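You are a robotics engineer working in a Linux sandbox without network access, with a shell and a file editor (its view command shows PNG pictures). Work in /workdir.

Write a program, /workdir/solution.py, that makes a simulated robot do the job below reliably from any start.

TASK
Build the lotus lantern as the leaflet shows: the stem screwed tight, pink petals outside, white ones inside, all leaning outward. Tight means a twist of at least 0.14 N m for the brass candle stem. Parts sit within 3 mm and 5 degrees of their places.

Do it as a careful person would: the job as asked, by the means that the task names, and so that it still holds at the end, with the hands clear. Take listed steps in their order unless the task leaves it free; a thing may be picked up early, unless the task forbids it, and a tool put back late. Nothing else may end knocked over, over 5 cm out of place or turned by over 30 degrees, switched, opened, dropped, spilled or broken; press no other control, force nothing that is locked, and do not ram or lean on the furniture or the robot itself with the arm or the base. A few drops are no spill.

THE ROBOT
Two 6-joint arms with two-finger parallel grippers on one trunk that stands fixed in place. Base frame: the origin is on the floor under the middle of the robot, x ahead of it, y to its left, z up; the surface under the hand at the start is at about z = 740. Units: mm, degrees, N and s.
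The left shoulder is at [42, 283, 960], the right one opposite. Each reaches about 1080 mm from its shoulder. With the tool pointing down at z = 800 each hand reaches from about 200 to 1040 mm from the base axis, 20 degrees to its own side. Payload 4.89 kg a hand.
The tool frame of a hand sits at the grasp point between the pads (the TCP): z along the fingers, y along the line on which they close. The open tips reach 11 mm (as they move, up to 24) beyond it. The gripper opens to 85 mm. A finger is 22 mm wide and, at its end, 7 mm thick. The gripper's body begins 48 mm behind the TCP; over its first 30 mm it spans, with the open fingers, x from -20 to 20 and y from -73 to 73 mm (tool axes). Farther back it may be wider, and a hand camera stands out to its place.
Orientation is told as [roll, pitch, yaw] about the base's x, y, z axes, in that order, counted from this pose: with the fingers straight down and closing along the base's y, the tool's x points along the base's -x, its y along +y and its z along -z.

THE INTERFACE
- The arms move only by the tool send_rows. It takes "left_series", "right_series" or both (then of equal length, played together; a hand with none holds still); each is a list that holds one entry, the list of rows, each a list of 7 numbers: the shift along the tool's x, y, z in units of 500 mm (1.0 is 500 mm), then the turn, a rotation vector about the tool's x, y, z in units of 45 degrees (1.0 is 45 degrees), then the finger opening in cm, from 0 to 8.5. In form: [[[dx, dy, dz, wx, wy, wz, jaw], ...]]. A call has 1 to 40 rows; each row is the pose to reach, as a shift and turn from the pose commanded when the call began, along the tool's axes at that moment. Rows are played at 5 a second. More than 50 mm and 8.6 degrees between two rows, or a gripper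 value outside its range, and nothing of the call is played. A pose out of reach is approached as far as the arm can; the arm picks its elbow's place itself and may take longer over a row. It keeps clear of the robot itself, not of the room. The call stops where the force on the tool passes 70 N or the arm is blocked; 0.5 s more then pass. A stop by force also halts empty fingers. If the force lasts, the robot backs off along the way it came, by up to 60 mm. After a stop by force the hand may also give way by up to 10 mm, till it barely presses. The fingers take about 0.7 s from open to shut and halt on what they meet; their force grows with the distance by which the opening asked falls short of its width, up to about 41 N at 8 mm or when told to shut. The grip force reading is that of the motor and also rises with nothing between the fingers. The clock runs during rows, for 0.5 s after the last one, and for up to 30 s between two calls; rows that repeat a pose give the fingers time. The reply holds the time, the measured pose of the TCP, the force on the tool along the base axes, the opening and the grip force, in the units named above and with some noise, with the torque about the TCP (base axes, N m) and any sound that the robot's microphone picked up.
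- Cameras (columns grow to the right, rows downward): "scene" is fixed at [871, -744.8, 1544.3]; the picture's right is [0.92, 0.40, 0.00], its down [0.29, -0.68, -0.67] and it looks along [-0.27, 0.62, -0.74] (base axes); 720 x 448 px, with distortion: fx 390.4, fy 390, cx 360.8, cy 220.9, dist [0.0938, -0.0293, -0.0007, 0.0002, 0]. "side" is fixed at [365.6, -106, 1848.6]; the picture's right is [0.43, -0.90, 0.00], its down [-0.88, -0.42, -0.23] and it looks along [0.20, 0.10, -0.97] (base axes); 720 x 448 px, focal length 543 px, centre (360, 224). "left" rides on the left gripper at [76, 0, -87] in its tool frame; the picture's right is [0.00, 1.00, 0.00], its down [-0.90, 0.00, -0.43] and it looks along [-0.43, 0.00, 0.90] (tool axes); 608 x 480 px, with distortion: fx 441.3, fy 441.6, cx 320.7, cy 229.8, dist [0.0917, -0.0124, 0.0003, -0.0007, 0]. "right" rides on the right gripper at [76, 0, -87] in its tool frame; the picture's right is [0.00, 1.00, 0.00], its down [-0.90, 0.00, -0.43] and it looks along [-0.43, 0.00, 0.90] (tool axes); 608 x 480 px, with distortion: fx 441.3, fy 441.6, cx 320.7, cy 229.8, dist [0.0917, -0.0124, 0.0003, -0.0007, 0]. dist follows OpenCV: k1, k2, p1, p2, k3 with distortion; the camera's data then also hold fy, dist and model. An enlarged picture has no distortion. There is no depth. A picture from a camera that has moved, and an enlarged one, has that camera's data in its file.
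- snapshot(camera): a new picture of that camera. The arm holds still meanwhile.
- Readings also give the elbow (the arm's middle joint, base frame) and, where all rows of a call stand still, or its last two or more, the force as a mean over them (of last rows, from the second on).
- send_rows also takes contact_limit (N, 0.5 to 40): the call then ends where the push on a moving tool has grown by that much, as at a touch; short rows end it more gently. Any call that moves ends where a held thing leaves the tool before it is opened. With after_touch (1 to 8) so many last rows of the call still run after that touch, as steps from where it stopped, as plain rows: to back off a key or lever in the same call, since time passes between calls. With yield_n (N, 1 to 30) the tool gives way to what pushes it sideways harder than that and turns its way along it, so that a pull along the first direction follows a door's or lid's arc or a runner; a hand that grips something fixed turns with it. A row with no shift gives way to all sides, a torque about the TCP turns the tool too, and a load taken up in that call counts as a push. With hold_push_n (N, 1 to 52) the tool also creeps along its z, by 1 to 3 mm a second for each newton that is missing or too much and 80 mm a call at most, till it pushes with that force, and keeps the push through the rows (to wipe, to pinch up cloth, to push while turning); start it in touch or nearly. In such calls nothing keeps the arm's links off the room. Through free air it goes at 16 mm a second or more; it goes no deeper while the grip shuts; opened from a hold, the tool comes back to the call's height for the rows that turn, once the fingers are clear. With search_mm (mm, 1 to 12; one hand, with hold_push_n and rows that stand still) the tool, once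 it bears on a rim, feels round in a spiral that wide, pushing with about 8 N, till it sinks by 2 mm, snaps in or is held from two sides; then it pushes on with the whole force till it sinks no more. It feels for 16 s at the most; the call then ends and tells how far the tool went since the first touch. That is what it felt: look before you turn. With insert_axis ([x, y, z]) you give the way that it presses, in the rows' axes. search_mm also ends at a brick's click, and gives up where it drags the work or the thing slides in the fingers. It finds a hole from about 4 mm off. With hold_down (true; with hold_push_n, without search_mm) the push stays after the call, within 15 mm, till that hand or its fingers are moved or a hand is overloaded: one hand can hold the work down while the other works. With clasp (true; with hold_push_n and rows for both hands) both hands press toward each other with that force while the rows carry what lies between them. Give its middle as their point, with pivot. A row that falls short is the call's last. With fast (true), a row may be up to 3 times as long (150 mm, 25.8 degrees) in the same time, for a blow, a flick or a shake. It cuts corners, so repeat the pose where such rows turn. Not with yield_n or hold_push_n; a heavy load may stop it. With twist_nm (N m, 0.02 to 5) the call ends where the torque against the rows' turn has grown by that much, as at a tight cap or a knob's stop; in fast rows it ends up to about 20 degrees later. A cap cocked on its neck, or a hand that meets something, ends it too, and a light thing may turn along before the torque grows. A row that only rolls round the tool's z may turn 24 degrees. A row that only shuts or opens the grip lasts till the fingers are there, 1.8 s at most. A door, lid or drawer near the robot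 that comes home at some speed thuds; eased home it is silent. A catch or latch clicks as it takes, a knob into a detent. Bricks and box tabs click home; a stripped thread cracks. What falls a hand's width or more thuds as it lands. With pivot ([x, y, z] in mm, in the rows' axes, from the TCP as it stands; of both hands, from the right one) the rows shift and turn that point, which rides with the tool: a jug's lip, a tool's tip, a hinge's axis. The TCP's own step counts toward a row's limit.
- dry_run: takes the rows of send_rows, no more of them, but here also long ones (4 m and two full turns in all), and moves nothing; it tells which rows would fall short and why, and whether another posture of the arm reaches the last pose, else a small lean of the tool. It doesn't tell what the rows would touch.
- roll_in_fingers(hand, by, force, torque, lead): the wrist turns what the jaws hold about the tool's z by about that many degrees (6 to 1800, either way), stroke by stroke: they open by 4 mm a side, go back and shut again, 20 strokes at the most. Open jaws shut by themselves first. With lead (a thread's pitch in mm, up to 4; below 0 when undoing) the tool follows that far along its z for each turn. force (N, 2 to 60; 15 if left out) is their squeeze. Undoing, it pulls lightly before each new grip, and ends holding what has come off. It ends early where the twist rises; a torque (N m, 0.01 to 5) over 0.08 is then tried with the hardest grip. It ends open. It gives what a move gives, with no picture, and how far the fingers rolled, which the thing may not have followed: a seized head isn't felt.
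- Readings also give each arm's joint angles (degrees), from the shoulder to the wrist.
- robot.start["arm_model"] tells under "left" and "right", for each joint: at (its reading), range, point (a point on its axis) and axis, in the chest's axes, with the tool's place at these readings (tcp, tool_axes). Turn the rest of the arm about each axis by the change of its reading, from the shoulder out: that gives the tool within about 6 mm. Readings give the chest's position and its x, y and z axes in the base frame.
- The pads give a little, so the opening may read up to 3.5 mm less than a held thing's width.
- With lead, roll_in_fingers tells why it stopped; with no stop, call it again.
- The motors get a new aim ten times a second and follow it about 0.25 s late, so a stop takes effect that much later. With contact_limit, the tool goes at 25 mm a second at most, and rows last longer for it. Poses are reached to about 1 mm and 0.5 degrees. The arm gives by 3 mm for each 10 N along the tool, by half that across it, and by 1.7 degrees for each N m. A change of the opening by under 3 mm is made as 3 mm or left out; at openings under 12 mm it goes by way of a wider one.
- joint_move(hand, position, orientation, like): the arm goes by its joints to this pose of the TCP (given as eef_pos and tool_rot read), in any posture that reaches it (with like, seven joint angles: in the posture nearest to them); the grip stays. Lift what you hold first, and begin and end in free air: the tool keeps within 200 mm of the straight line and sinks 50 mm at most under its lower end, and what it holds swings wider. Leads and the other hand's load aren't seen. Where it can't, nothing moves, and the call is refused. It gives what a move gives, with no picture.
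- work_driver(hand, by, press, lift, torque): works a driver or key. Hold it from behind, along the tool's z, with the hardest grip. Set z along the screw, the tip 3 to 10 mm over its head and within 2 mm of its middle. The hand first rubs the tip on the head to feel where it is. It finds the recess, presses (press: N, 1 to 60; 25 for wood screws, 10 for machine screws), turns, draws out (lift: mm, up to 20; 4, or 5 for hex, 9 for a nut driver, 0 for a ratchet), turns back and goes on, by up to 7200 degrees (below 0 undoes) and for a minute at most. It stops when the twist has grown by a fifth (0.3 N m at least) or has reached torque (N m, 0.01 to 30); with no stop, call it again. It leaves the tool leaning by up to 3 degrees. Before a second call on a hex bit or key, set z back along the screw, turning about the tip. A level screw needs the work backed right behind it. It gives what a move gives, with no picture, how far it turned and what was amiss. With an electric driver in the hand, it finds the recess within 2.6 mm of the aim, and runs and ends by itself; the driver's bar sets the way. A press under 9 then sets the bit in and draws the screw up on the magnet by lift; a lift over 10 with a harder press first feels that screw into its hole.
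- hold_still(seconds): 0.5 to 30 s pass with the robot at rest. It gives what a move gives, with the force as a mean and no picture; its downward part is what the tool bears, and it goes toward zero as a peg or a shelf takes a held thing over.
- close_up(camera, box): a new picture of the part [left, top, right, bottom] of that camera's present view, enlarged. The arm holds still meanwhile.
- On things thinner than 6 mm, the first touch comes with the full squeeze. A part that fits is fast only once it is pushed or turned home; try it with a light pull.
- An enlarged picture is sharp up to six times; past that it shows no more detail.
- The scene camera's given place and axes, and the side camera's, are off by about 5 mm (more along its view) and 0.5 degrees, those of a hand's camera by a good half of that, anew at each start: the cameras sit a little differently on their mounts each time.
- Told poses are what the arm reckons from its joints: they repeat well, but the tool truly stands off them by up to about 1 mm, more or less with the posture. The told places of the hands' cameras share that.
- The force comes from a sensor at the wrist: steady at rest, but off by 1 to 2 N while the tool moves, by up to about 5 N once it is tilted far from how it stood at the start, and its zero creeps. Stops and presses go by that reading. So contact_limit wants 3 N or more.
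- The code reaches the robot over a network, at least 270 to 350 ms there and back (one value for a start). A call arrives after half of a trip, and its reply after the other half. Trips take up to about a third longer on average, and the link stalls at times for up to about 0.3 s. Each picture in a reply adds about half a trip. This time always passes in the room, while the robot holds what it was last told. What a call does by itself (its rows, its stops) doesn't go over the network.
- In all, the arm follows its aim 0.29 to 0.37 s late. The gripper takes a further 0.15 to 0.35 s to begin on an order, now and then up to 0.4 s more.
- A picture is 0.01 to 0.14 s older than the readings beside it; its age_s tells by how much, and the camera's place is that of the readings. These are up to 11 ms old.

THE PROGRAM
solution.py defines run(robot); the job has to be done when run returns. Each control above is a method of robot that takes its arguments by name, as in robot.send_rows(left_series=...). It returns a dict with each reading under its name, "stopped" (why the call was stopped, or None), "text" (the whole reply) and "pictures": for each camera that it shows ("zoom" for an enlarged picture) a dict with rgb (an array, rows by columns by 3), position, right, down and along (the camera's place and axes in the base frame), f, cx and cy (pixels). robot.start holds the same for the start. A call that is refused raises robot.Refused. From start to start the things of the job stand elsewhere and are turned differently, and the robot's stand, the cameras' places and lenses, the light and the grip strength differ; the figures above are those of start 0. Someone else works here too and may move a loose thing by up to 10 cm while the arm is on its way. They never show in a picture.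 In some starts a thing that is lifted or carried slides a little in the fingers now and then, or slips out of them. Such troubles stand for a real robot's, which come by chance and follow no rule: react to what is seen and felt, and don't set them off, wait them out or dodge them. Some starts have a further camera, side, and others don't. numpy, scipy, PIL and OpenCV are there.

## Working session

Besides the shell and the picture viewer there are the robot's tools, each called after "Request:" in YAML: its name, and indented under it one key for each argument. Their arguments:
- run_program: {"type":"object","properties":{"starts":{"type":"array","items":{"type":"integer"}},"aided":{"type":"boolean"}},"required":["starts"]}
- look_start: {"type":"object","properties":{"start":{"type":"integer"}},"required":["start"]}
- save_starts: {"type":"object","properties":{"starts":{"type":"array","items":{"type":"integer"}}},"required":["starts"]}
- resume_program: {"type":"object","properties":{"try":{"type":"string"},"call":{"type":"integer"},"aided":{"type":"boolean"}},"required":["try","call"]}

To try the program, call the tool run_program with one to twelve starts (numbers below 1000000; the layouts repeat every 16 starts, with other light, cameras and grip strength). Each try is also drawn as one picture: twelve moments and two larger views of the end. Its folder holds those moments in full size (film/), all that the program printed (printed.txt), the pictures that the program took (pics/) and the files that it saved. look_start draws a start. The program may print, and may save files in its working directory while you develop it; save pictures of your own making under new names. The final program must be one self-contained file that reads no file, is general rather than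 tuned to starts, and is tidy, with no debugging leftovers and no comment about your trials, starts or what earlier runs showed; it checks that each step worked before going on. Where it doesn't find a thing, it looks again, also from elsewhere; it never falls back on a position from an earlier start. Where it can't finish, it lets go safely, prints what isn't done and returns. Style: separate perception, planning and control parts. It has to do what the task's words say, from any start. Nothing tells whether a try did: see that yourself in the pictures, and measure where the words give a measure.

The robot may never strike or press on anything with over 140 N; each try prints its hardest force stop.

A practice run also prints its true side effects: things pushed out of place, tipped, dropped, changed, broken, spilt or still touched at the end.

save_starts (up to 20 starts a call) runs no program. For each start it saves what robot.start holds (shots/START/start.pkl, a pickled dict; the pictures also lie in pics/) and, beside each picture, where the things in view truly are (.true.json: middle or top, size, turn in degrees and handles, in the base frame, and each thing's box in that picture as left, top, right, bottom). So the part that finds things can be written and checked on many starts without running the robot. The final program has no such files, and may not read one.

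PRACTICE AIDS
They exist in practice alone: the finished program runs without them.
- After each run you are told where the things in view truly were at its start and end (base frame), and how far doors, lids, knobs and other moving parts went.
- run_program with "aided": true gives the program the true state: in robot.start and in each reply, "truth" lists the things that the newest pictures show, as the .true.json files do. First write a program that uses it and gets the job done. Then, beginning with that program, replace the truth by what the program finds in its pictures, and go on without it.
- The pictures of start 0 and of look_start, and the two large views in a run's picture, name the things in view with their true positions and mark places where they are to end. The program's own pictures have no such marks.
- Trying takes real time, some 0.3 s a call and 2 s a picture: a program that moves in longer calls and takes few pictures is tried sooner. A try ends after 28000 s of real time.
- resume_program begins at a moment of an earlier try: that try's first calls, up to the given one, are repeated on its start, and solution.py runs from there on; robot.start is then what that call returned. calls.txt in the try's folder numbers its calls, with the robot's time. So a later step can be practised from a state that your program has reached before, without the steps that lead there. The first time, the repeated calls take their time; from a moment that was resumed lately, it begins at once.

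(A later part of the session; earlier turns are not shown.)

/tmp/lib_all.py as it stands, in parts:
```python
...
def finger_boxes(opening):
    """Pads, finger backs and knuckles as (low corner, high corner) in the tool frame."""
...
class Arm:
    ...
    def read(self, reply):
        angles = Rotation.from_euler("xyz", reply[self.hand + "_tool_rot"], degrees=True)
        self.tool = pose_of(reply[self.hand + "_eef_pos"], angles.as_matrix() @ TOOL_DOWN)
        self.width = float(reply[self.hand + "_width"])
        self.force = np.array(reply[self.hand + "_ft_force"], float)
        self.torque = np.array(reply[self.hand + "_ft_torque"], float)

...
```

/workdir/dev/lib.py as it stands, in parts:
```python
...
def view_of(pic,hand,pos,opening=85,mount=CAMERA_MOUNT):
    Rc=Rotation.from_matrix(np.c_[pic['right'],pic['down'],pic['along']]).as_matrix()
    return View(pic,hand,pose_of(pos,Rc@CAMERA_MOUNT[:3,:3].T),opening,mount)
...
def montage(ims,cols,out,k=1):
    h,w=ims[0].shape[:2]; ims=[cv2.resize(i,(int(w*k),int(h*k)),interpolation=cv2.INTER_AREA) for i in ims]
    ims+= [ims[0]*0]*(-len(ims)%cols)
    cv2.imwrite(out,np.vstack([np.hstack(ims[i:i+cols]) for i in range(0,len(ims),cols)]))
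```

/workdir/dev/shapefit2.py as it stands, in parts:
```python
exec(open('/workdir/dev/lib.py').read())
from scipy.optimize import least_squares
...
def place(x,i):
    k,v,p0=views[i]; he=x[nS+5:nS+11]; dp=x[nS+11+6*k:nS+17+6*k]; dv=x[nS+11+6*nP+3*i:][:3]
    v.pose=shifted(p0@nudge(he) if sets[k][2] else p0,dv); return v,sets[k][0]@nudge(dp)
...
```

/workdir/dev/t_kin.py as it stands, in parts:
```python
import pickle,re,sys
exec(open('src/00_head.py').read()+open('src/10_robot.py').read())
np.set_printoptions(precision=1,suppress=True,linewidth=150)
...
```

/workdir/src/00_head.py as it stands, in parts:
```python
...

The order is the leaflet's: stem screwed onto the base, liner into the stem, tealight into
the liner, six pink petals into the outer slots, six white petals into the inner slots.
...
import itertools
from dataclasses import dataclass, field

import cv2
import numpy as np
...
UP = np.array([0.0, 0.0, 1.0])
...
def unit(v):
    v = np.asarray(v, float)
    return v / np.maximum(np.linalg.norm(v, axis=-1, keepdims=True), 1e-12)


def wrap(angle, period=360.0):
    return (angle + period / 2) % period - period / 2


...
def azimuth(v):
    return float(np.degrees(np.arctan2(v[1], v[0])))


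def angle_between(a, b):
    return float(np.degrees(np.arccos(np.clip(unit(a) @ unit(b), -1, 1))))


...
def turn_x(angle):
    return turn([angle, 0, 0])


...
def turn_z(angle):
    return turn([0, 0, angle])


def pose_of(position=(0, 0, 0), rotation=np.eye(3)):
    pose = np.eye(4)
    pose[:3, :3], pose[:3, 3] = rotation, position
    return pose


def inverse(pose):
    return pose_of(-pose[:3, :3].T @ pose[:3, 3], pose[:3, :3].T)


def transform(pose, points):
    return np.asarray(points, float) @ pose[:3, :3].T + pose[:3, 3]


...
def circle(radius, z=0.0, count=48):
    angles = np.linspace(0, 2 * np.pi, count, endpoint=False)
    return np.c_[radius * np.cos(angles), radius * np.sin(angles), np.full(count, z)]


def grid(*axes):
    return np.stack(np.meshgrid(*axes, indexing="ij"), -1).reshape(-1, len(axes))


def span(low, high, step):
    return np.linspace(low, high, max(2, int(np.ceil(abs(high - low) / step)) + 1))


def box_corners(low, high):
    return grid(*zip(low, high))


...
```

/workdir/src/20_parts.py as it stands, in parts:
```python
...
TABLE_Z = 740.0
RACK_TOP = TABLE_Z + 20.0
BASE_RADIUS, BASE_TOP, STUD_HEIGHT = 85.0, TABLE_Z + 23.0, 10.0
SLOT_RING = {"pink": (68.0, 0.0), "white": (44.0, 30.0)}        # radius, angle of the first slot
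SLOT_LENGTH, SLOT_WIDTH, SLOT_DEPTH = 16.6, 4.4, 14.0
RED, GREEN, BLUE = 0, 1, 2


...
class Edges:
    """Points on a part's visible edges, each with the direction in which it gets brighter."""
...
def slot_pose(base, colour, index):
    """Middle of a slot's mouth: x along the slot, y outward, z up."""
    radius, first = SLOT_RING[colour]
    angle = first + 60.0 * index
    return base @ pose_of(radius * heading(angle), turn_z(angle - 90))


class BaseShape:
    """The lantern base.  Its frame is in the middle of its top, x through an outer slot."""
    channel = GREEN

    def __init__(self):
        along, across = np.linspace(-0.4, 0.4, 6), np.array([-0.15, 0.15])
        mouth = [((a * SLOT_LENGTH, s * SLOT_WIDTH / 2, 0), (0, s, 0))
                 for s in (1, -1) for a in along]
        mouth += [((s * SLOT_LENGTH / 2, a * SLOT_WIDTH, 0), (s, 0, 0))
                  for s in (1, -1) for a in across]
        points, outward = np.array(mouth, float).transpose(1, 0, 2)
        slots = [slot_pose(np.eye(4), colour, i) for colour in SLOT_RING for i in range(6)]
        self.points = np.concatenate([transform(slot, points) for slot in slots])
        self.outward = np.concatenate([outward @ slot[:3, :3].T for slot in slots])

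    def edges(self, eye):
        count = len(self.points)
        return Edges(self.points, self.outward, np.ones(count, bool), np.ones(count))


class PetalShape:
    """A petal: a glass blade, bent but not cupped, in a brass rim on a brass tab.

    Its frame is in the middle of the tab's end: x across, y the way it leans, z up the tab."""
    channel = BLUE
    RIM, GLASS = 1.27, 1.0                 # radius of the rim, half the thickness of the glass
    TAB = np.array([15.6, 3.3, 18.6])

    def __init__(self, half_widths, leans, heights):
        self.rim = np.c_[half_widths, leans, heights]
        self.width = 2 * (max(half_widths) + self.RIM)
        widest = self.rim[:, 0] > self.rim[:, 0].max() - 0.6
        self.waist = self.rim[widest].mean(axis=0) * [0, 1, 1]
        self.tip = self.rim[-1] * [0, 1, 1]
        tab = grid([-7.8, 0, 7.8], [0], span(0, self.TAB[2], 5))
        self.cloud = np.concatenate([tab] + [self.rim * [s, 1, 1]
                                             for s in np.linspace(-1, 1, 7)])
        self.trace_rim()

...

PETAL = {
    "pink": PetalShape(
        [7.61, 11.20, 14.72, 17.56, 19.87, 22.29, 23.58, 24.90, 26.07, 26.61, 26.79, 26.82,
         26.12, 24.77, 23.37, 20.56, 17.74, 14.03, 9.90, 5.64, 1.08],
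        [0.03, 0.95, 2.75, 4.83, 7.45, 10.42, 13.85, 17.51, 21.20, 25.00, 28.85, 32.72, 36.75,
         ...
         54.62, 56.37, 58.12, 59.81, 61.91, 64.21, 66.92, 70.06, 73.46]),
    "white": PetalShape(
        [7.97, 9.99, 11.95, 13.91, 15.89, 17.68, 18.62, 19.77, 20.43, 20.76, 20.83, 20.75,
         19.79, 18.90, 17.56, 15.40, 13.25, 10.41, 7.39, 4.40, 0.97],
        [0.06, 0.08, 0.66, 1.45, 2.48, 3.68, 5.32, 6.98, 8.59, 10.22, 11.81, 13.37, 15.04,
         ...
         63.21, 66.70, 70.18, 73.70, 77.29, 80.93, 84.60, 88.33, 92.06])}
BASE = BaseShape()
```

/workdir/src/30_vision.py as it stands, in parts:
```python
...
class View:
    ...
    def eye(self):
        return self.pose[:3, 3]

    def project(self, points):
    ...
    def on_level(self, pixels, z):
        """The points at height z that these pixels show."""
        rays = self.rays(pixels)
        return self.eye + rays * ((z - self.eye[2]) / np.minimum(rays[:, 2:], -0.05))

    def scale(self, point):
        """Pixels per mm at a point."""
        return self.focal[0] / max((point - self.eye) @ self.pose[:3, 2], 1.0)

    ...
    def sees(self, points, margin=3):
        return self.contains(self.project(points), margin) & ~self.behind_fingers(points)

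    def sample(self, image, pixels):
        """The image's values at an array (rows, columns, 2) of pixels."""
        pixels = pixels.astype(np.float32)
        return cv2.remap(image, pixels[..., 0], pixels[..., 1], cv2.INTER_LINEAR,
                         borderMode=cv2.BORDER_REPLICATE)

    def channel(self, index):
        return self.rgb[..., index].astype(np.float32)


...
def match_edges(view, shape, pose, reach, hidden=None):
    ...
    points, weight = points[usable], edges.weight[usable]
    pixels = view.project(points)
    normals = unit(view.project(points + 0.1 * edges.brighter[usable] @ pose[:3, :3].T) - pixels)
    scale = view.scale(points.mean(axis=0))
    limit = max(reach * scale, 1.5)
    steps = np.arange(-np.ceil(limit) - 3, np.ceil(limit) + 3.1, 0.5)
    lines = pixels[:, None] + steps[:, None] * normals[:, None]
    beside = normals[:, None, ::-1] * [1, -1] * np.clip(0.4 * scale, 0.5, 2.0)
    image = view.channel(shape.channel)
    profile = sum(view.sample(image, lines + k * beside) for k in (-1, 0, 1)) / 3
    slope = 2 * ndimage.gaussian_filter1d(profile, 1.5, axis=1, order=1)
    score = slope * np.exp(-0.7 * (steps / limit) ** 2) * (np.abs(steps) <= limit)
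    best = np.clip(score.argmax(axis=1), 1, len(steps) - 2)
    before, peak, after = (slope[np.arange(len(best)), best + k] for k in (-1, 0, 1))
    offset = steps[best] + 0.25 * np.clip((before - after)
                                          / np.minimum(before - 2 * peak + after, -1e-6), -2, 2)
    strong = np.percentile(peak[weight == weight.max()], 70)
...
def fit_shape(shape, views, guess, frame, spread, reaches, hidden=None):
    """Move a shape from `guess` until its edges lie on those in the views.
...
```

```bash
cd /workdir; python3 - <<'E'
s=open('src/20_parts.py').read()
s=s.replace("85.0, TABLE_Z + 23.0, 10.0","85.0, TABLE_Z + 24.0, 9.0").replace("16.6, 4.4, 14.0","16.6, 4.4, 12.0")
s=s.replace("RED, GREEN, BLUE = 0, 1, 2\n","RESTING_LEAN = 4.0                      # a tab has play, so its petal sags outward by this much\n")
s=s.replace("channel = GREEN",'layer = "green"').replace("channel = BLUE",'layer = "blue"')
s=s.replace('''    def __init__(self, half_widths, leans, heights):
        self.rim = np.c_[half_widths, leans, heights]
''','''    def __init__(self, rests, half_widths, leans, heights):
        self.rests = rests                 # turns about x at which it lies on the table or a board
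        self.rim = np.c_[half_widths, leans, heights]
''')
s=s.replace('''"pink": PetalShape(
''','''"pink": PetalShape(
        (-48, -35, 128),
''').replace('''"white": PetalShape(
''','''"white": PetalShape(
        (109, 92, -73),
''')
s=s.replace('''PETAL = {
''','''class RoundShape:
    """The stem, the liner or the tealight.  Its frame is in the middle of its top."""

    def __init__(self, radius, height, wall, seat, grip_depth, layer):
        self.radius, self.height, self.wall, self.layer = radius, height, wall, layer
        self.top_when_built = BASE_TOP + seat + height
        self.grip_depth = grip_depth
        self.width = 2 * radius
        self.cloud = np.concatenate([circle(radius, z, 24) for z in (0, -wall)]
                                    + [circle(radius / 2, -height, 8)])

    def edges(self, eye):
        points, outward = circle(self.radius), circle(1.0)
        ones = np.ones(len(points))
        if self.layer == "blue":           # pale wax against a grey cup
            return Edges(points, -outward, ones > 0, ones)
        near_side = np.sum(outward * (eye - points), axis=1) > 0
        return Edges(points - np.outer(near_side, self.wall * UP), outward, ones > 0, ones)


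class RackShape:
    """A wooden board with slots.  Its frame is in the middle of its top."""
    layer = "blueness"

    def __init__(self, depth, width):
        self.half = np.array([depth, width]) / 2
        along = np.linspace(-0.95, 0.95, 14)[:, None]
        sides = [np.array(side) for side in ((1, 0), (-1, 0), (0, 1), (0, -1))]
        outline = np.concatenate([(side + along * side[::-1]) * self.half for side in sides])
        self.points = np.c_[outline, np.zeros(len(outline))]
        self.outward = np.repeat([[*side, 0.0] for side in sides], len(along), axis=0)

    def edges(self, eye):
        near_side = np.sum(self.outward * (eye - self.points), axis=1) > 0
        ones = np.ones(len(self.points))
        return Edges(self.points - np.outer(near_side, (RACK_TOP - TABLE_Z) * UP), self.outward,
                     ones > 0, ones)


class LeafletShape:
    """The leaflet on its stand.  Its frame is in the middle of its lower edge, x to the wall."""
    layer = "blue"
    HALF_WIDTH, DEPTH, WALL = 210.0, 195.0, 225.0
    TOP = np.array([160.0, 0.0, 250.0])

    def edges(self, eye):
        lower = np.outer(np.linspace(-0.97, 0.97, 30), [0, self.HALF_WIDTH, 0])
        rising = np.outer(np.linspace(0.04, 0.8, 12), self.TOP)
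        points = np.concatenate([lower, rising + [0, self.HALF_WIDTH, 0],
                                 rising - [0, self.HALF_WIDTH, 0]])
        inward = np.repeat([unit(self.TOP), [0, -1, 0], [0, 1, 0]], [30, 12, 12], axis=0)
        return Edges(points, inward, np.ones(len(points), bool), np.ones(len(points)))

    def hides(self, points, eye):
        normal = np.cross(self.TOP, [0, 1, 0])
        share = (points @ normal) / ((points - eye) @ normal + 1e-9)
        hit = points + share[:, None] * (eye - points)
        return ((share > 0) & (share < 1) & (np.abs(hit[:, 1]) < self.HALF_WIDTH + 5)
                & (hit[:, 2] > -5) & (hit[:, 2] < self.TOP[2] + 5))


ROUND = {"stem": RoundShape(27.5, 36.0, wall=9.0, seat=0.0, grip_depth=10.0, layer="blueness"),
         "liner": RoundShape(23.5, 16.0, wall=16.0, seat=30.0, grip_depth=7.0, layer="blueness"),
         "tealight": RoundShape(19.0, 20.0, wall=20.0, seat=36.0, grip_depth=7.0, layer="blue")}
PETAL = {
''')
s=s.replace("BASE = BaseShape()\n",'''SHAPE = {**ROUND, **PETAL}
BASE = BaseShape()
RACKS = (RackShape(190.0, 220.0), RackShape(190.0, 200.0))
LEAFLET = LeafletShape()
''')
open('src/20_parts.py','w').write(s)
s=open('src/30_vision.py').read()
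s=s.replace('''    def channel(self, index):
        return self.rgb[..., index].astype(np.float32)
''','''    @cached_property
    def layers(self):
        """The one-channel pictures in which the parts' edges show best."""
        red, green, blue = cv2.split(self.rgb.astype(np.float32))
        return {"green": green, "blue": blue, "blueness": 600 * blue / (red + green + blue + 12)}

    @cached_property
    def clear(self):
        """1 where the picture shows the room, 0 where the hand's own fingers may be."""
        mask = np.ones(self.rgb.shape[:2], np.uint8)
        for low, high in finger_boxes(self.opening) + [[-1.5], [1.5]]:
            corners = self.project(transform(self.tool, box_corners(low, high)))
            cv2.fillConvexPoly(mask, cv2.convexHull(corners.astype(np.int32)), 0)
        return mask

    @cached_property
    def colours(self):
        """The picture divided by the colour of the grey table, which undoes the colour cast."""
        pixels = grid(np.arange(4, self.size[0], 8), np.arange(4, self.size[1], 8))
        spots = self.on_level(pixels, TABLE_Z)
        seen = self.rgb[pixels[:, 1], pixels[:, 0]].astype(float) + 1
        greyish = ((self.clear[pixels[:, 1], pixels[:, 0]] > 0)
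                   & (seen.min(axis=1) > 0.72 * seen.max(axis=1)) & (seen.max(axis=1) > 30))
        central = greyish & np.all(np.abs(spots[:, :2] - [660, -80]) < [240, 450], axis=1)
        chosen = seen[central if central.sum() > 150 else greyish]
        if len(chosen) == 0:
            chosen = seen
        level = chosen.mean(axis=1, keepdims=True)
        grey = np.median(chosen / level, axis=0) * np.median(level)
        return cv2.GaussianBlur((self.rgb / grey).astype(np.float32), (0, 0), 0.6)
''')
s=s.replace("image = view.channel(shape.channel)","image = view.layers[shape.layer]")
open('src/30_vision.py','w').write(s)
s=open('src/00_head.py').read()
s=s.replace("from dataclasses import dataclass, field\n","from dataclasses import dataclass, field\nfrom functools import cached_property, lru_cache\n")
open('src/00_head.py','w').write(s)
E
cat > src/35_find.py <<'E'

# ======================================================================================
# Perception: finding the things on the table
# ======================================================================================

MAP_CORNER, MAP_STEP, MAP_CELLS = np.array([150.0, -760.0]), 2.0, (500, 720)


@dataclass(eq=False)
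class Part:
    kind: str
    pose: np.ndarray
    support: float = 1.0

    @property
    def cloud(self):
        return transform(self.pose, SHAPE[self.kind].cloud)

    @property
    def middle(self):
        return transform(self.pose, PETAL[self.kind].waist if self.kind in PETAL else [0, 0, 0])


def map_point(cells):
    return MAP_CORNER + MAP_STEP * np.asarray(cells, float)


def top_view(view, z):
    """What a view shows at height z, as a map with x down its rows; and where it shows it."""
    rows, columns = (np.arange(n // 10 + 2) * 10 - 5.5 for n in MAP_CELLS)
    spots = map_point(grid(rows, columns))
    pixels = view.project(np.c_[spots, np.full(len(spots), z)]).astype(np.float32)
    pixels = cv2.resize(pixels.reshape(len(rows), len(columns), 2), None, fx=10, fy=10)
    pixels = np.ascontiguousarray(pixels[10:-10, 10:-10])
    seen = cv2.remap(view.clear, pixels[..., 0], pixels[..., 1], cv2.INTER_NEAREST)
    return view.sample(view.colours, pixels), seen > 0


def greenness(colours):
    red, green, blue = cv2.split(colours)
    return np.clip(8 * (green - np.maximum(red, blue)) / (red + green + blue + 0.2), 0, 0.5) * 2


def warmth(colours):
    """Near 0 for the table, 0.5 for wood, more for brass and amber."""
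    red, green, blue = cv2.split(colours)
    return np.clip((red - blue) / (red + 0.1), 0, 1) * (green > 0.9 * blue)


def paleness(colours):
    return np.log(colours.min(axis=2) + 0.2)


def pinkness(colours):
    red, green, blue = cv2.split(colours)
    return (np.minimum(red, 1.5 * blue - 0.5 * green) + blue - 2 * green) / (red + blue + 0.1)


def mosaic(views, z, measure):
    """A measure of colour over the table, averaged over the views that show each place."""
    maps = [top_view(view, z) for view in views]
    count = sum(seen.astype(np.float32) for _, seen in maps)
    return sum(measure(colours) * seen for colours, seen in maps) / np.maximum(count, 1), count > 0


def masked_mean(values, seen, kernel):
    kernel = kernel.astype(np.float32) / kernel.sum()
    seen = seen.astype(np.float32)
    share = cv2.filter2D(seen, -1, kernel, borderType=cv2.BORDER_CONSTANT)
    total = cv2.filter2D(values * seen, -1, kernel, borderType=cv2.BORDER_CONSTANT)
    return total / np.maximum(share, 0.05), share


def disc_spots(values, seen, radius, count):
    """The places where a disc of this radius stands out most from its surroundings."""
    reach = int((radius + 12) / MAP_STEP)
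    distance = MAP_STEP * np.hypot(*np.mgrid[-reach:reach + 1, -reach:reach + 1])
    inside, share = masked_mean(values, seen, distance < radius - 1)
    around, _ = masked_mean(values, seen, (distance > radius + 4) & (distance < radius + 12))
    score = (inside - around) * np.clip(2.5 * share - 1, 0, 1)
    spots = []
    for _ in range(count):
        cell = np.unravel_index(score.argmax(), score.shape)
        spots.append(map_point(cell))
        cv2.circle(score, (int(cell[1]), int(cell[0])), int(radius / MAP_STEP), -9.0, -1)
    return spots


def views_of(views, points, most=4):
    """The nearest views that show most of these points."""
    showing = [view for view in views if view.sees(points).mean() > 0.6]
    return sorted(showing, key=lambda view: -view.scale(points[0]))[:most]


def fit_base(views, guess, reaches=(3, 2, 1, 0.6), hidden=None):
    return fit_shape(BASE, views, guess, guess, [6, 6, 0.3, 0.01, 0.01, 5], reaches, hidden)


def find_base(views):
    """The green disc; the darkness of its slots tells how it is turned."""
    slots = np.array([slot_pose(np.eye(4), colour, i)[:3, 3]
                      for colour in SLOT_RING for i in range(6)])
    trials = grid(span(-9, 9, 1.5), span(-9, 9, 1.5), np.arange(0, 60, 2.0))
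    turned = np.array([slots @ turn_z(angle).T for angle in np.arange(0, 60, 2.0)])
    points = turned[(trials[:, 2] / 2).astype(int)] + (trials * [1, 1, 0])[:, None]
    fits = []
    for spot in disc_spots(*mosaic(views, BASE_TOP, greenness), BASE_RADIUS, 3):
        centre = np.array([*spot, BASE_TOP])
        for view in views_of(views, centre + slots, 2):
            pixels = view.project((centre + points).reshape(-1, 3)).reshape(len(trials), -1, 2)
            green = view.layers["green"]
            sigma = max(0.6, view.scale(centre))
            darkness = (cv2.GaussianBlur(green, (0, 0), sigma) + 5) / (
                cv2.GaussianBlur(green, (0, 0), 6 * sigma) + 5)
            x, y, angle = trials[view.sample(darkness, pixels).mean(axis=1).argmin()]
            fits.append(fit_base([view], pose_of(centre + [x, y, 0], turn_z(angle)), (2, 1.5, 1)))
    best = max(fits, key=lambda fit: fit.evidence, default=None)
    return best.pose if best and best.support > 0.4 else None


def find_leaflet(views):
    """The long pale edge with which the leaflet stands on the table."""
    values, seen = mosaic(views, TABLE_Z, paleness)
    offsets = MAP_STEP * np.stack(np.mgrid[-30:31, -62:63], -1) * 2
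    values, seen = values[::2, ::2], seen[::2, ::2]
    best = (-np.inf, None)
    for angle in np.arange(-24, 25, 2.0):
        ahead, aside = np.moveaxis(offsets @ turn_z(angle)[:2, :2], -1, 0)
        along = np.abs(aside) < LEAFLET.HALF_WIDTH
        paper, share = masked_mean(values, seen, along & (ahead > 0) & (ahead < 16))
        table, _ = masked_mean(values, seen, (along & (ahead < 0) & (ahead > -16))
                               | (~along & (np.abs(aside) < 240) & (np.abs(ahead) < 16)))
        score = (paper - table) * (share > 0.7)
        cell = np.unravel_index(score.argmax(), score.shape)
        if score[cell] > best[0]:
            best = (score[cell], pose_of([*map_point(2 * np.array(cell)), TABLE_Z], turn_z(angle)))
    if best[0] < 0.12:
        return None
    return fit_shape(LEAFLET, views, best[1], best[1], [8, 25, 0.1, 0.01, 0.01, 3],
                     (14, 10, 6, 3)).pose


def find_racks(views):
    """The wooden boards, as (shape, pose)."""
    values, _ = mosaic(views, RACK_TOP, lambda c: warmth(c) * np.clip(c[..., 0], 0, 1))
    wood = cv2.morphologyEx((values > 0.27).astype(np.uint8), cv2.MORPH_CLOSE, np.ones((7, 7)))
    wood = cv2.morphologyEx(wood, cv2.MORPH_OPEN,
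                            cv2.getStructuringElement(cv2.MORPH_ELLIPSE, (17, 17)))
    racks = []
    for contour in cv2.findContours(wood, cv2.RETR_EXTERNAL, cv2.CHAIN_APPROX_NONE)[0]:
        if not 12000 < cv2.contourArea(contour) * MAP_STEP ** 2 < 70000:
            continue
        centre, _, angle = cv2.minAreaRect(contour[:, 0, ::-1].copy())
        tries = []
        for shape, quarter in itertools.product(RACKS, (0, 90)):
            guess = pose_of([*map_point(centre), RACK_TOP], turn_z(angle + quarter))
            near = views_of(views, transform(guess, shape.points))
            if near:
                tries.append((shape, fit_shape(shape, near, guess, guess,
                                               [15, 15, 0.1, 0.01, 0.01, 6], (16, 10, 5, 2.5))))
        shape, fit = max(tries, key=lambda found: found[1].support, default=(None, None))
        if fit and fit.support > 0.15:
            racks.append((shape, fit.pose))
    return racks


def fit_round(kind, views, guess, spread=(6, 6, 1, 0.01, 0.01), reaches=(5, 3, 2, 1), hidden=None):
    fit = fit_shape(ROUND[kind], views, guess, guess, [*spread, 0.01], reaches, hidden)
    return Part(kind, fit.pose, fit.support)


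def find_round(kind, views, ruled_out):
    """The stem, liner or tealight where it stands on the table or on a board."""
    shape, found = ROUND[kind], []
    for floor in (TABLE_Z, RACK_TOP + 2):
        top = floor + shape.height
        values, seen = mosaic(views, top, paleness if kind == "tealight" else warmth)
        for spot in disc_spots(values, seen, shape.radius, 10):
            guess = pose_of([*spot, top])
            near = views_of(views, transform(guess, shape.cloud))
            if near and not ruled_out(guess[:3, 3], near[0].eye):
                found.append(fit_round(kind, near, guess))
        best = max(found, key=lambda part: part.support, default=None)
        if best and best.support > 0.45:
            return best
    return None


def fit_petal(kind, views, guess, spread=(6, 6, 3, 6, 4, 8), reaches=(5, 3, 2, 1), hidden=None):
    """`spread`: shifts across, along and up, then pitch, roll and yaw about the waist."""
    across = unit(guess[:3, 0] * [1, 1, 0])
    frame = pose_of(transform(guess, PETAL[kind].waist), np.c_[across, np.cross(UP, across), UP])
    fit = fit_shape(PETAL[kind], views, guess, frame, spread, reaches, hidden)
    return Part(kind, fit.pose, fit.support)


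def glass_blobs(view, kind):
    """Outlines of the patches that may be a petal's glass, whole and sharply bounded."""
    if kind == "pink":
        values, levels = pinkness(view.colours), (0.05, 0.09, 0.14)
    else:
        values, levels = paleness(view.colours), np.arange(-0.3, 1.0, 0.09)
    edge = cv2.erode(view.clear, np.ones((5, 5)), borderValue=0) == 0
    blobs = []
    for level in levels:
        mask = cv2.morphologyEx((values > level).astype(np.uint8), cv2.MORPH_OPEN, np.ones((3, 3)))
        for contour in cv2.findContours(mask, cv2.RETR_LIST, cv2.CHAIN_APPROX_NONE)[0]:
            area = -cv2.contourArea(contour, oriented=True)
            if area < 150 or edge[contour[:, 0, 1], contour[:, 0, 0]].mean() > 0.12:
                continue
            moments = cv2.moments(contour)
            centre = np.array([moments["m10"], moments["m01"]]) / moments["m00"]
            spot = view.on_level(centre, TABLE_Z + 20)[0]
            solidity = area / cv2.contourArea(cv2.convexHull(contour))
            if 450 < area / view.scale(spot) ** 2 < 6500 and solidity > 0.8:
                blobs.append((solidity * area ** 0.08, centre, spot, contour))
    kept = []
    for blob in sorted(blobs, key=lambda blob: -blob[0]):
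        if all(np.linalg.norm(blob[2] - other[2]) > 8 for other in kept):
            kept.append(blob)
    return [blob[1:] for blob in kept]


@lru_cache(maxsize=None)
def petal_attitudes(kind, unusual):
    """Poses, but for yaw and place, in which a petal may lie or stand."""
    shape = PETAL[kind]

    def resting(pitch, roll=0.0, lift=0.0):
        rotation = turn_x(pitch) @ turn_z(roll)
        return pose_of([0, 0, TABLE_Z + 1.3 + lift - (shape.cloud @ rotation[2]).min()], rotation)

    if unusual:
        return [resting(pitch, roll, lift) for pitch in range(-120, 170, 22)
                for roll in (0, -40, 40) for lift in (0, 24, 50)]
    return ([resting(pitch) for pitch in shape.rests] + [resting(-RESTING_LEAN, lift=5)]
            + [resting(shape.rests[0], lift=RACK_TOP - TABLE_Z)])


def petal_guesses(view, kind, centre, contour, unusual, count):
    """The poses whose outlines look most like this blob."""
    shape = PETAL[kind]
    inside = np.zeros(view.rgb.shape[:2], np.uint8)
    cv2.drawContours(inside, [contour], -1, 1, -1)
    distance = (cv2.distanceTransform(inside, cv2.DIST_L2, 3)
                + cv2.distanceTransform(1 - inside, cv2.DIST_L2, 3))
    outline = (shape.wire + 1.5 * shape.inward)[::2]
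    middle = np.average(shape.rim * [0, 1, 1], axis=0, weights=shape.rim[:, 0])
    yaws = np.array([turn_z(angle) for angle in range(0, 360, 6)])
    guesses = []
    for attitude in petal_attitudes(kind, unusual):
        rotations = yaws @ attitude[:3, :3]
        anchor = view.on_level(centre, transform(attitude, middle)[2])[0]
        points = anchor + (outline - middle) @ rotations.transpose(0, 2, 1)
        pixels = view.project(points.reshape(-1, 3)).reshape(len(yaws), -1, 2)
        misfit = np.minimum(view.sample(distance, pixels) / view.scale(anchor), 6).mean(axis=1)
        for i in np.flatnonzero((misfit <= np.roll(misfit, 1)) & (misfit < np.roll(misfit, -1))):
            guesses.append((misfit[i], pose_of(anchor - rotations[i] @ middle, rotations[i])))
    return [pose for misfit, pose in sorted(guesses, key=lambda g: g[0])[:count] if misfit < 4]


def same_petal(a, b):
    """Whether two finds lie so much upon each other that they must be one petal."""
    gaps = np.linalg.norm(a.cloud[::3, None, :2] - b.cloud[None, ::2, :2], axis=2)
    return a.kind == b.kind and np.mean(gaps.min(axis=1) < 6) > 0.6


def explained(part, view, pixel):
    hull = cv2.convexHull(view.project(part.cloud).astype(np.float32))
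    depth = cv2.pointPolygonTest(hull, tuple(map(float, pixel)), True)
    return depth > 6 * view.scale(part.middle)


def find_petals(kind, views, ruled_out, known=(), unusual=False):
    """The petals of one colour that the views show, other than those already known."""
    found = []
    blobs = [(view, *blob) for view in views for blob in glass_blobs(view, kind)]
    blobs.sort(key=lambda blob: np.linalg.norm(blob[1] - blob[0].centre) / blob[0].focal[0])
    for view, centre, spot, contour in blobs:
        sure = [*known, *(part for part in found if part.support > 0.6)]
        if ruled_out(spot, view.eye) or any(explained(part, view, centre) for part in sure):
            continue
        tries = []
        for guess in petal_guesses(view, kind, centre, contour, unusual, 8 if unusual else 5):
            near = views_of(views, transform(guess, PETAL[kind].cloud[::4]), 3)
            spread = (8, 8, 12, 12, 20, 10) if unusual else (6, 6, 3, 6, 4, 8)
            tries += [fit_petal(kind, near, guess, spread)] if near else []
        tries = [part for part in tries if part.cloud[:, 2].min() > TABLE_Z - 7]
        best = max(tries, key=lambda part: part.support, default=None)
        if best and best.support > 0.42 and looks_like(best, view):
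            found.append(best)
    kept = []
    for part in sorted(found, key=lambda part: -part.support):
        if not any(same_petal(part, other) for other in [*known, *kept]):
            kept.append(part)
    return kept


def looks_like(part, view):
    """Whether a petal's glass has the colour of its kind."""
    glass = transform(part.pose, PETAL[part.kind].rim[3:-3] * [0, 1, 1])
    colours = view.sample(view.colours, view.project(glass)[None])
    if part.kind == "pink":
        return np.median(pinkness(colours)) > 0.06
    return np.median(pinkness(colours)) < 0.06 and np.median(warmth(colours)) < 0.3
E
cat >> dev/lib.py <<'E'
def survey(n):
    f=glob.glob('/workdir/runs/00[78]_start%d/survey.pkl'%(n+16))[0]
    return [view_of(p,h,e) for h,p,e,r in pickle.load(open(f,'rb'))]
def truths(n):
    T={}
    for f in glob.glob('/workdir/shots/%d/pics/*.true.json'%(n%16)):
        for t in json.load(open(f))['things']: T[(t['name'],tuple(t['centre']))]=t
    return list(T.values())
def ctr_of(p):
    if p.kind in PETAL: return transform(p.pose,[0,69/2-1.75,75/2] if p.kind=='pink' else [0,25/2-1.75,93/2])
    return p.pose[:3,3]-[0,0,SHAPE[p.kind].height/2]
def compare(p,T):
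    c=ctr_of(p); t=min([t for t in T if p.kind in t['name']],key=lambda t:np.linalg.norm(c-t['centre']))
    d=c-t['centre']
    if p.kind in PETAL: return np.linalg.norm(d[:2]),d[2],wrap(azimuth(p.pose[:3,0])-t['yaw']),angle_between(p.pose[:3,2],UP)-t['tilt']
    return np.linalg.norm(d[:2]),d[2],0,0
E
cat > dev/t_find.py <<'E'
exec(open('/workdir/dev/lib.py').read())
import time
ims=[]
for n in map(int,sys.argv[1:]):
    vs=survey(n); T=truths(n); t0=time.process_time()
    base=find_base(vs); tb=[t for t in T if 'base' in t['name']][0]
    leaf=find_leaflet(vs); racks=find_racks(vs); t1=time.process_time()
    ro=lambda p,eye: bool(LEAFLET.hides(transform(inverse(leaf),[p]),transform(inverse(leaf),eye))[0])
    rs=[find_round(k,vs,ro) for k in ROUND]; t2=time.process_time()
    ps=[p for k in PETAL for p in find_petals(k,vs,ro)]; t3=time.process_time()
    print(n,'base',None if base is None else (base[:2,3]-tb['centre'][:2],round(wrap(azimuth(base[:3,0])-tb['yaw'],60),1)),'leaf',leaf[:2,3].round(),round(azimuth(leaf[:3,0])),'racks',[(int(s.half[1]),p[:2,3].round(),round(azimuth(p[:3,0]))) for s,p in racks],'t %.1f %.1f %.1f'%(t1-t0,t2-t1,t3-t2))
    print('   ',' '.join('%s %.2f(%.0f,%.0f)'%(p.kind[0],p.support,*compare(p,T)[:2]) if p else 'NONE' for p in rs),'|',len(ps),' '.join('%s%.2f%s'%(p.kind[0],p.support,'' if (np.abs(compare(p,T))<[6,5,4,6]).all() else '!(%.0f,%.0f,%.0f,%.0f)'%compare(p,T)) for p in ps))
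    maps=[top_view(v,750) for v in vs]; im=(sum(c*s[...,None] for c,s in maps)/np.maximum(sum(s*1. for c,s in maps),1)[...,None]*120).clip(0,255).astype(np.uint8)[...,::-1].copy()
    px=lambda P:((np.array(P)[:,:2]-MAP_CORNER)/MAP_STEP)[:,::-1].round().astype(int)
    for P,col in [(transform(p,s.points),(255,0,0)) for s,p in racks]+[(transform(leaf,LEAFLET.edges(0).points),(0,0,255))]+[(transform(p.pose,PETAL[p.kind].wire),(0,160,0)) for p in ps]+[(p.cloud,(255,0,255)) for p in rs if p]:
        for q in px(P): cv2.circle(im,tuple(map(int,q)),1,col,-1)
    ims.append(np.ascontiguousarray(im[::-1,::-1][40:460,30:]))
montage(ims,3,'v/find_%s.png'%sys.argv[1],.9)
E
export OMP_NUM_THREADS=1; (python3 dev/t_find.py 0 1 2 3 4 5 6 7 > /tmp/a.txt 2>&1 & python3 dev/t_find.py 8 9 10 11 12 13 14 15 > /tmp/b.txt 2>&1; wait); cat /tmp/a.txt /tmp/b.txt
```

```text
0 base (array([-1.85,  2.09]), -0.3) leaf [202. 368.] 0 racks [(100, array([610., 207.]), 0), (100, array([ 611., -340.]), 0)] t 1.0 1.1 4.6
    s 0.51(1,-0) NONE t 0.79(2,2) | 12 p0.67!(4,7,0,-2) p0.65!(4,7,1,0) p0.62!(5,8,1,-0) p0.57!(4,6,-0,-2) p0.55!(5,7,-1,-2) p0.53!(3,9,1,-2) w0.71!(7,17,0,-2) w0.66 w0.66!(4,7,0,-0) w0.58!(1,3,179,-37) w0.57!(3,6,-0,-1) w0.53!(3,5,1,4)
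1 base (array([-2.46, -4.9 ]), 0.3) leaf [202. 368.] 0 racks [(100, array([611., 278.]), 180), (110, array([ 609., -303.]), 0)] t 1.0 1.0 6.1
    s 0.50(5,-2) NONE t 0.72(5,-0) | 9 p0.56 p0.55 p0.55 p0.54 p0.50 p0.44 w0.49 w0.43!(3,2,1,-16) w0.42!(4,-8,178,-31)
2 base (array([-1.36,  2.1 ]), 0.4) leaf [206. 372.] 0 racks [(100, array([ 663., -292.]), 180), (100, array([646., 271.]), 179)] t 0.9 1.6 5.3
    NONE NONE NONE | 12 p0.58 p0.53 p0.53!(0,-6,-1,3) p0.51 p0.51 p0.47 w0.63 w0.60 w0.57 w0.49!(1,-2,-179,-34) w0.49!(3,6,5,11) w0.45!(593,37,-140,-87)
3 base (array([-2.18,  2.31]), -0.1) leaf [202. 372.] 0 racks [(100, array([ 720., -368.]), 5), (100, array([611., 212.]), 180)] t 0.9 1.1 5.0
    s 0.54(4,-0) NONE t 0.79(3,0) | 12 p0.65 p0.62 p0.58 p0.58 p0.54 p0.50 w0.64 w0.58 w0.50 w0.49 w0.46!(2,-7,-0,0) w0.45
4 base (array([ 0.69, -0.3 ]), -0.1) leaf [206. 372.] 0 racks [(110, array([514., 170.]), 180), (100, array([ 512., -390.]), 0)] t 1.0 0.7 3.7
    s 0.72(1,-0) l 0.56(2,-0) t 0.86(1,-0) | 12 p0.67 p0.62 p0.62 p0.59 p0.58 p0.53 w0.74!(7,20,-2,6) w0.71!(7,23,0,4) w0.68!(2,19,-0,6) w0.68!(3,20,-1,6) w0.57 w0.55!(2,-1,179,-40)
5 base (array([ 2.21, -2.  ]), -0.6) leaf [202. 368.] 0 racks [(100, array([ 513., -391.]), 180), (110, array([505., 167.]), -180)] t 1.0 1.1 4.4
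    s 0.61(3,0) NONE t 0.82(2,0) | 12 p0.67!(7,1,0,-2) p0.63!(9,19,-1,-4) p0.62!(8,0,-0,-0) p0.54!(7,-2,-1,0) p0.54!(7,-3,-0,-3) p0.48!(8,-2,-2,-1) w0.83 w0.76!(3,19,-1,3) w0.74!(4,20,-1,6) w0.71!(3,21,-1,7) w0.61 w0.60
6 base (array([3.13, 4.8 ]), 0.2) leaf [302. 188.] 0 racks [(110, array([503., 205.]), 90), (110, array([ 502., -334.]), 90)] t 1.0 1.2 2.9
    s 0.46(5,-0) NONE NONE | 8 p0.60 p0.47 p0.47!(5,-5,1,0) w0.67 w0.64!(6,22,-1,6) w0.64!(8,20,1,2) w0.59!(5,23,-1,7) w0.50!(7,18,2,-5)
7 base (array([-1.91, -0.76]), -0.1) leaf [206. 368.] 0 racks [(110, array([510., 318.]), -180), (100, array([ 508., -242.]), 0)] t 1.0 1.0 3.8
    s 0.64(3,-1) l 0.47(164,22) t 0.91(2,0) | 10 p0.66 p0.52 p0.50 p0.50 p0.44 w0.67!(8,19,-3,6) w0.64!(3,20,-0,2) w0.63!(7,0,-179,-34) w0.61!(3,3,-180,-40) w0.54!(7,-2,-180,-35)
8 base (array([3.94, 0.27]), 0.9) leaf [206. 368.] 0 racks [(100, array([ 663., -290.]), 180), (110, array([661., 270.]), 1)] t 1.1 1.4 5.0
    s 0.50(3,-3) NONE NONE | 10 p0.50 p0.48!(4,10,-178,95) p0.47 p0.46 w0.70 w0.57!(2,-0,-179,-34) w0.55!(2,9,-2,2) w0.51!(1,6,0,-1) w0.50 w0.46!(9,19,-2,4)
9 base (array([ 3.06, -2.55]), -0.3) leaf [206. 368.] 0 racks [(100, array([ 663., -390.]), 180), (110, array([654., 156.]), 177)] t 0.9 1.2 3.5
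    s 0.63(3,-2) NONE t 0.81(1,-2) | 11 p0.65 p0.62 p0.60 p0.57 p0.56 w0.72!(10,19,-3,5) w0.61 w0.51!(3,-3,-4,9) w0.50!(1,-4,-180,-34) w0.47!(2,-6,179,-32) w0.44
10 base (array([-3.65,  5.41]), 0.3) leaf [202. 372.] 0 racks [(110, array([660., 236.]), 17), (100, array([ 608., -335.]), 0)] t 0.9 1.4 4.9
    NONE l 0.49(3,0) NONE | 12 p0.66!(4,5,0,-0) p0.60!(4,7,-1,-0) p0.59!(3,7,-2,-0) p0.55!(3,9,2,2) p0.55!(3,7,1,1) p0.53 w0.72!(3,19,1,5) w0.70!(15,19,-0,5) w0.61!(8,-2,1,4) w0.51!(8,-1,-179,-33) w0.50!(6,-5,178,-30) w0.43!(6,-2,-180,-36)
11 base (array([1.68, 0.38]), 0.2) leaf [350. 243.] 0 racks [(100, array([646., 264.]), 174), (100, array([ 560., -289.]), -180)] t 1.0 1.4 2.8
    NONE NONE NONE | 10 p0.61!(2,-8,0,2) p0.48 p0.46 p0.45 w0.79!(1,-7,0,-0) w0.75!(7,18,1,-4) w0.68!(1,-6,1,-3) w0.64!(3,-6,-1,-3) w0.62 w0.47
12 base (array([-3.8, -2.9]), 0.1) leaf [345. 188.] 0 racks [(110, array([ 565., -352.]), -180), (110, array([560., 215.]), -180)] t 0.9 1.2 4.0
    NONE NONE t 0.53(4,-2) | 6 p0.58!(6,-7,1,2) p0.55!(5,-8,0,4) w0.69!(4,20,-0,10) w0.53!(4,-6,1,-3) w0.47!(638,46,-130,-106) w0.44!(4,-8,-179,-37)
13 base (array([-2.44, -1.85]), 0.3) leaf [202. 368.] 0 racks [(110, array([457., 268.]), 0), (100, array([ 462., -292.]), 0)] t 0.9 0.9 3.6
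    s 0.72(2,0) l 0.46(159,23) t 0.89(3,0) | 9 p0.55 p0.50 p0.49 w0.76 w0.69!(7,19,-1,-1) w0.69!(3,0,-180,-40) w0.64!(3,11,-1,5) w0.55 w0.50!(3,-3,-178,-32)
14 base (array([0.63, 1.66]), 0.3) leaf [348. 242.] 0 racks [(110, array([ 569., -298.]), 0), (110, array([562., 269.]), 0)] t 0.9 1.2 4.1
    NONE NONE t 0.87(1,-1) | 10 p0.64 p0.62 p0.52 p0.51 w0.67!(9,18,-2,-7) w0.58!(9,-4,1,2) w0.54!(9,-4,0,-3) w0.48!(613,46,-90,-107) w0.46!(7,19,0,8) w0.45!(6,15,0,3)
15 base (array([ 1.66, -0.21]), 0.1) leaf [202. 364.] 0 racks [(110, array([730., 159.]), 177), (110, array([ 716., -384.]), 180)] t 1.0 1.2 4.4
    NONE l 0.56(6,-1) t 0.52(3,3) | 14 p0.65!(6,-6,0,-3) p0.59!(6,-5,1,3) p0.58!(7,-4,-1,0) p0.56!(4,20,-2,4) p0.52!(7,-2,-0,-2) p0.42!(4,8,-4,-8) w0.72!(3,10,-1,-1) w0.65!(5,21,1,2) w0.63!(3,7,1,-2) w0.61!(3,9,-0,-5) w0.59!(6,11,-2,2) w0.55!(1,12,-3,3) w0.46!(388,4,-141,-18) w0.42!(594,46,117,-103)
```

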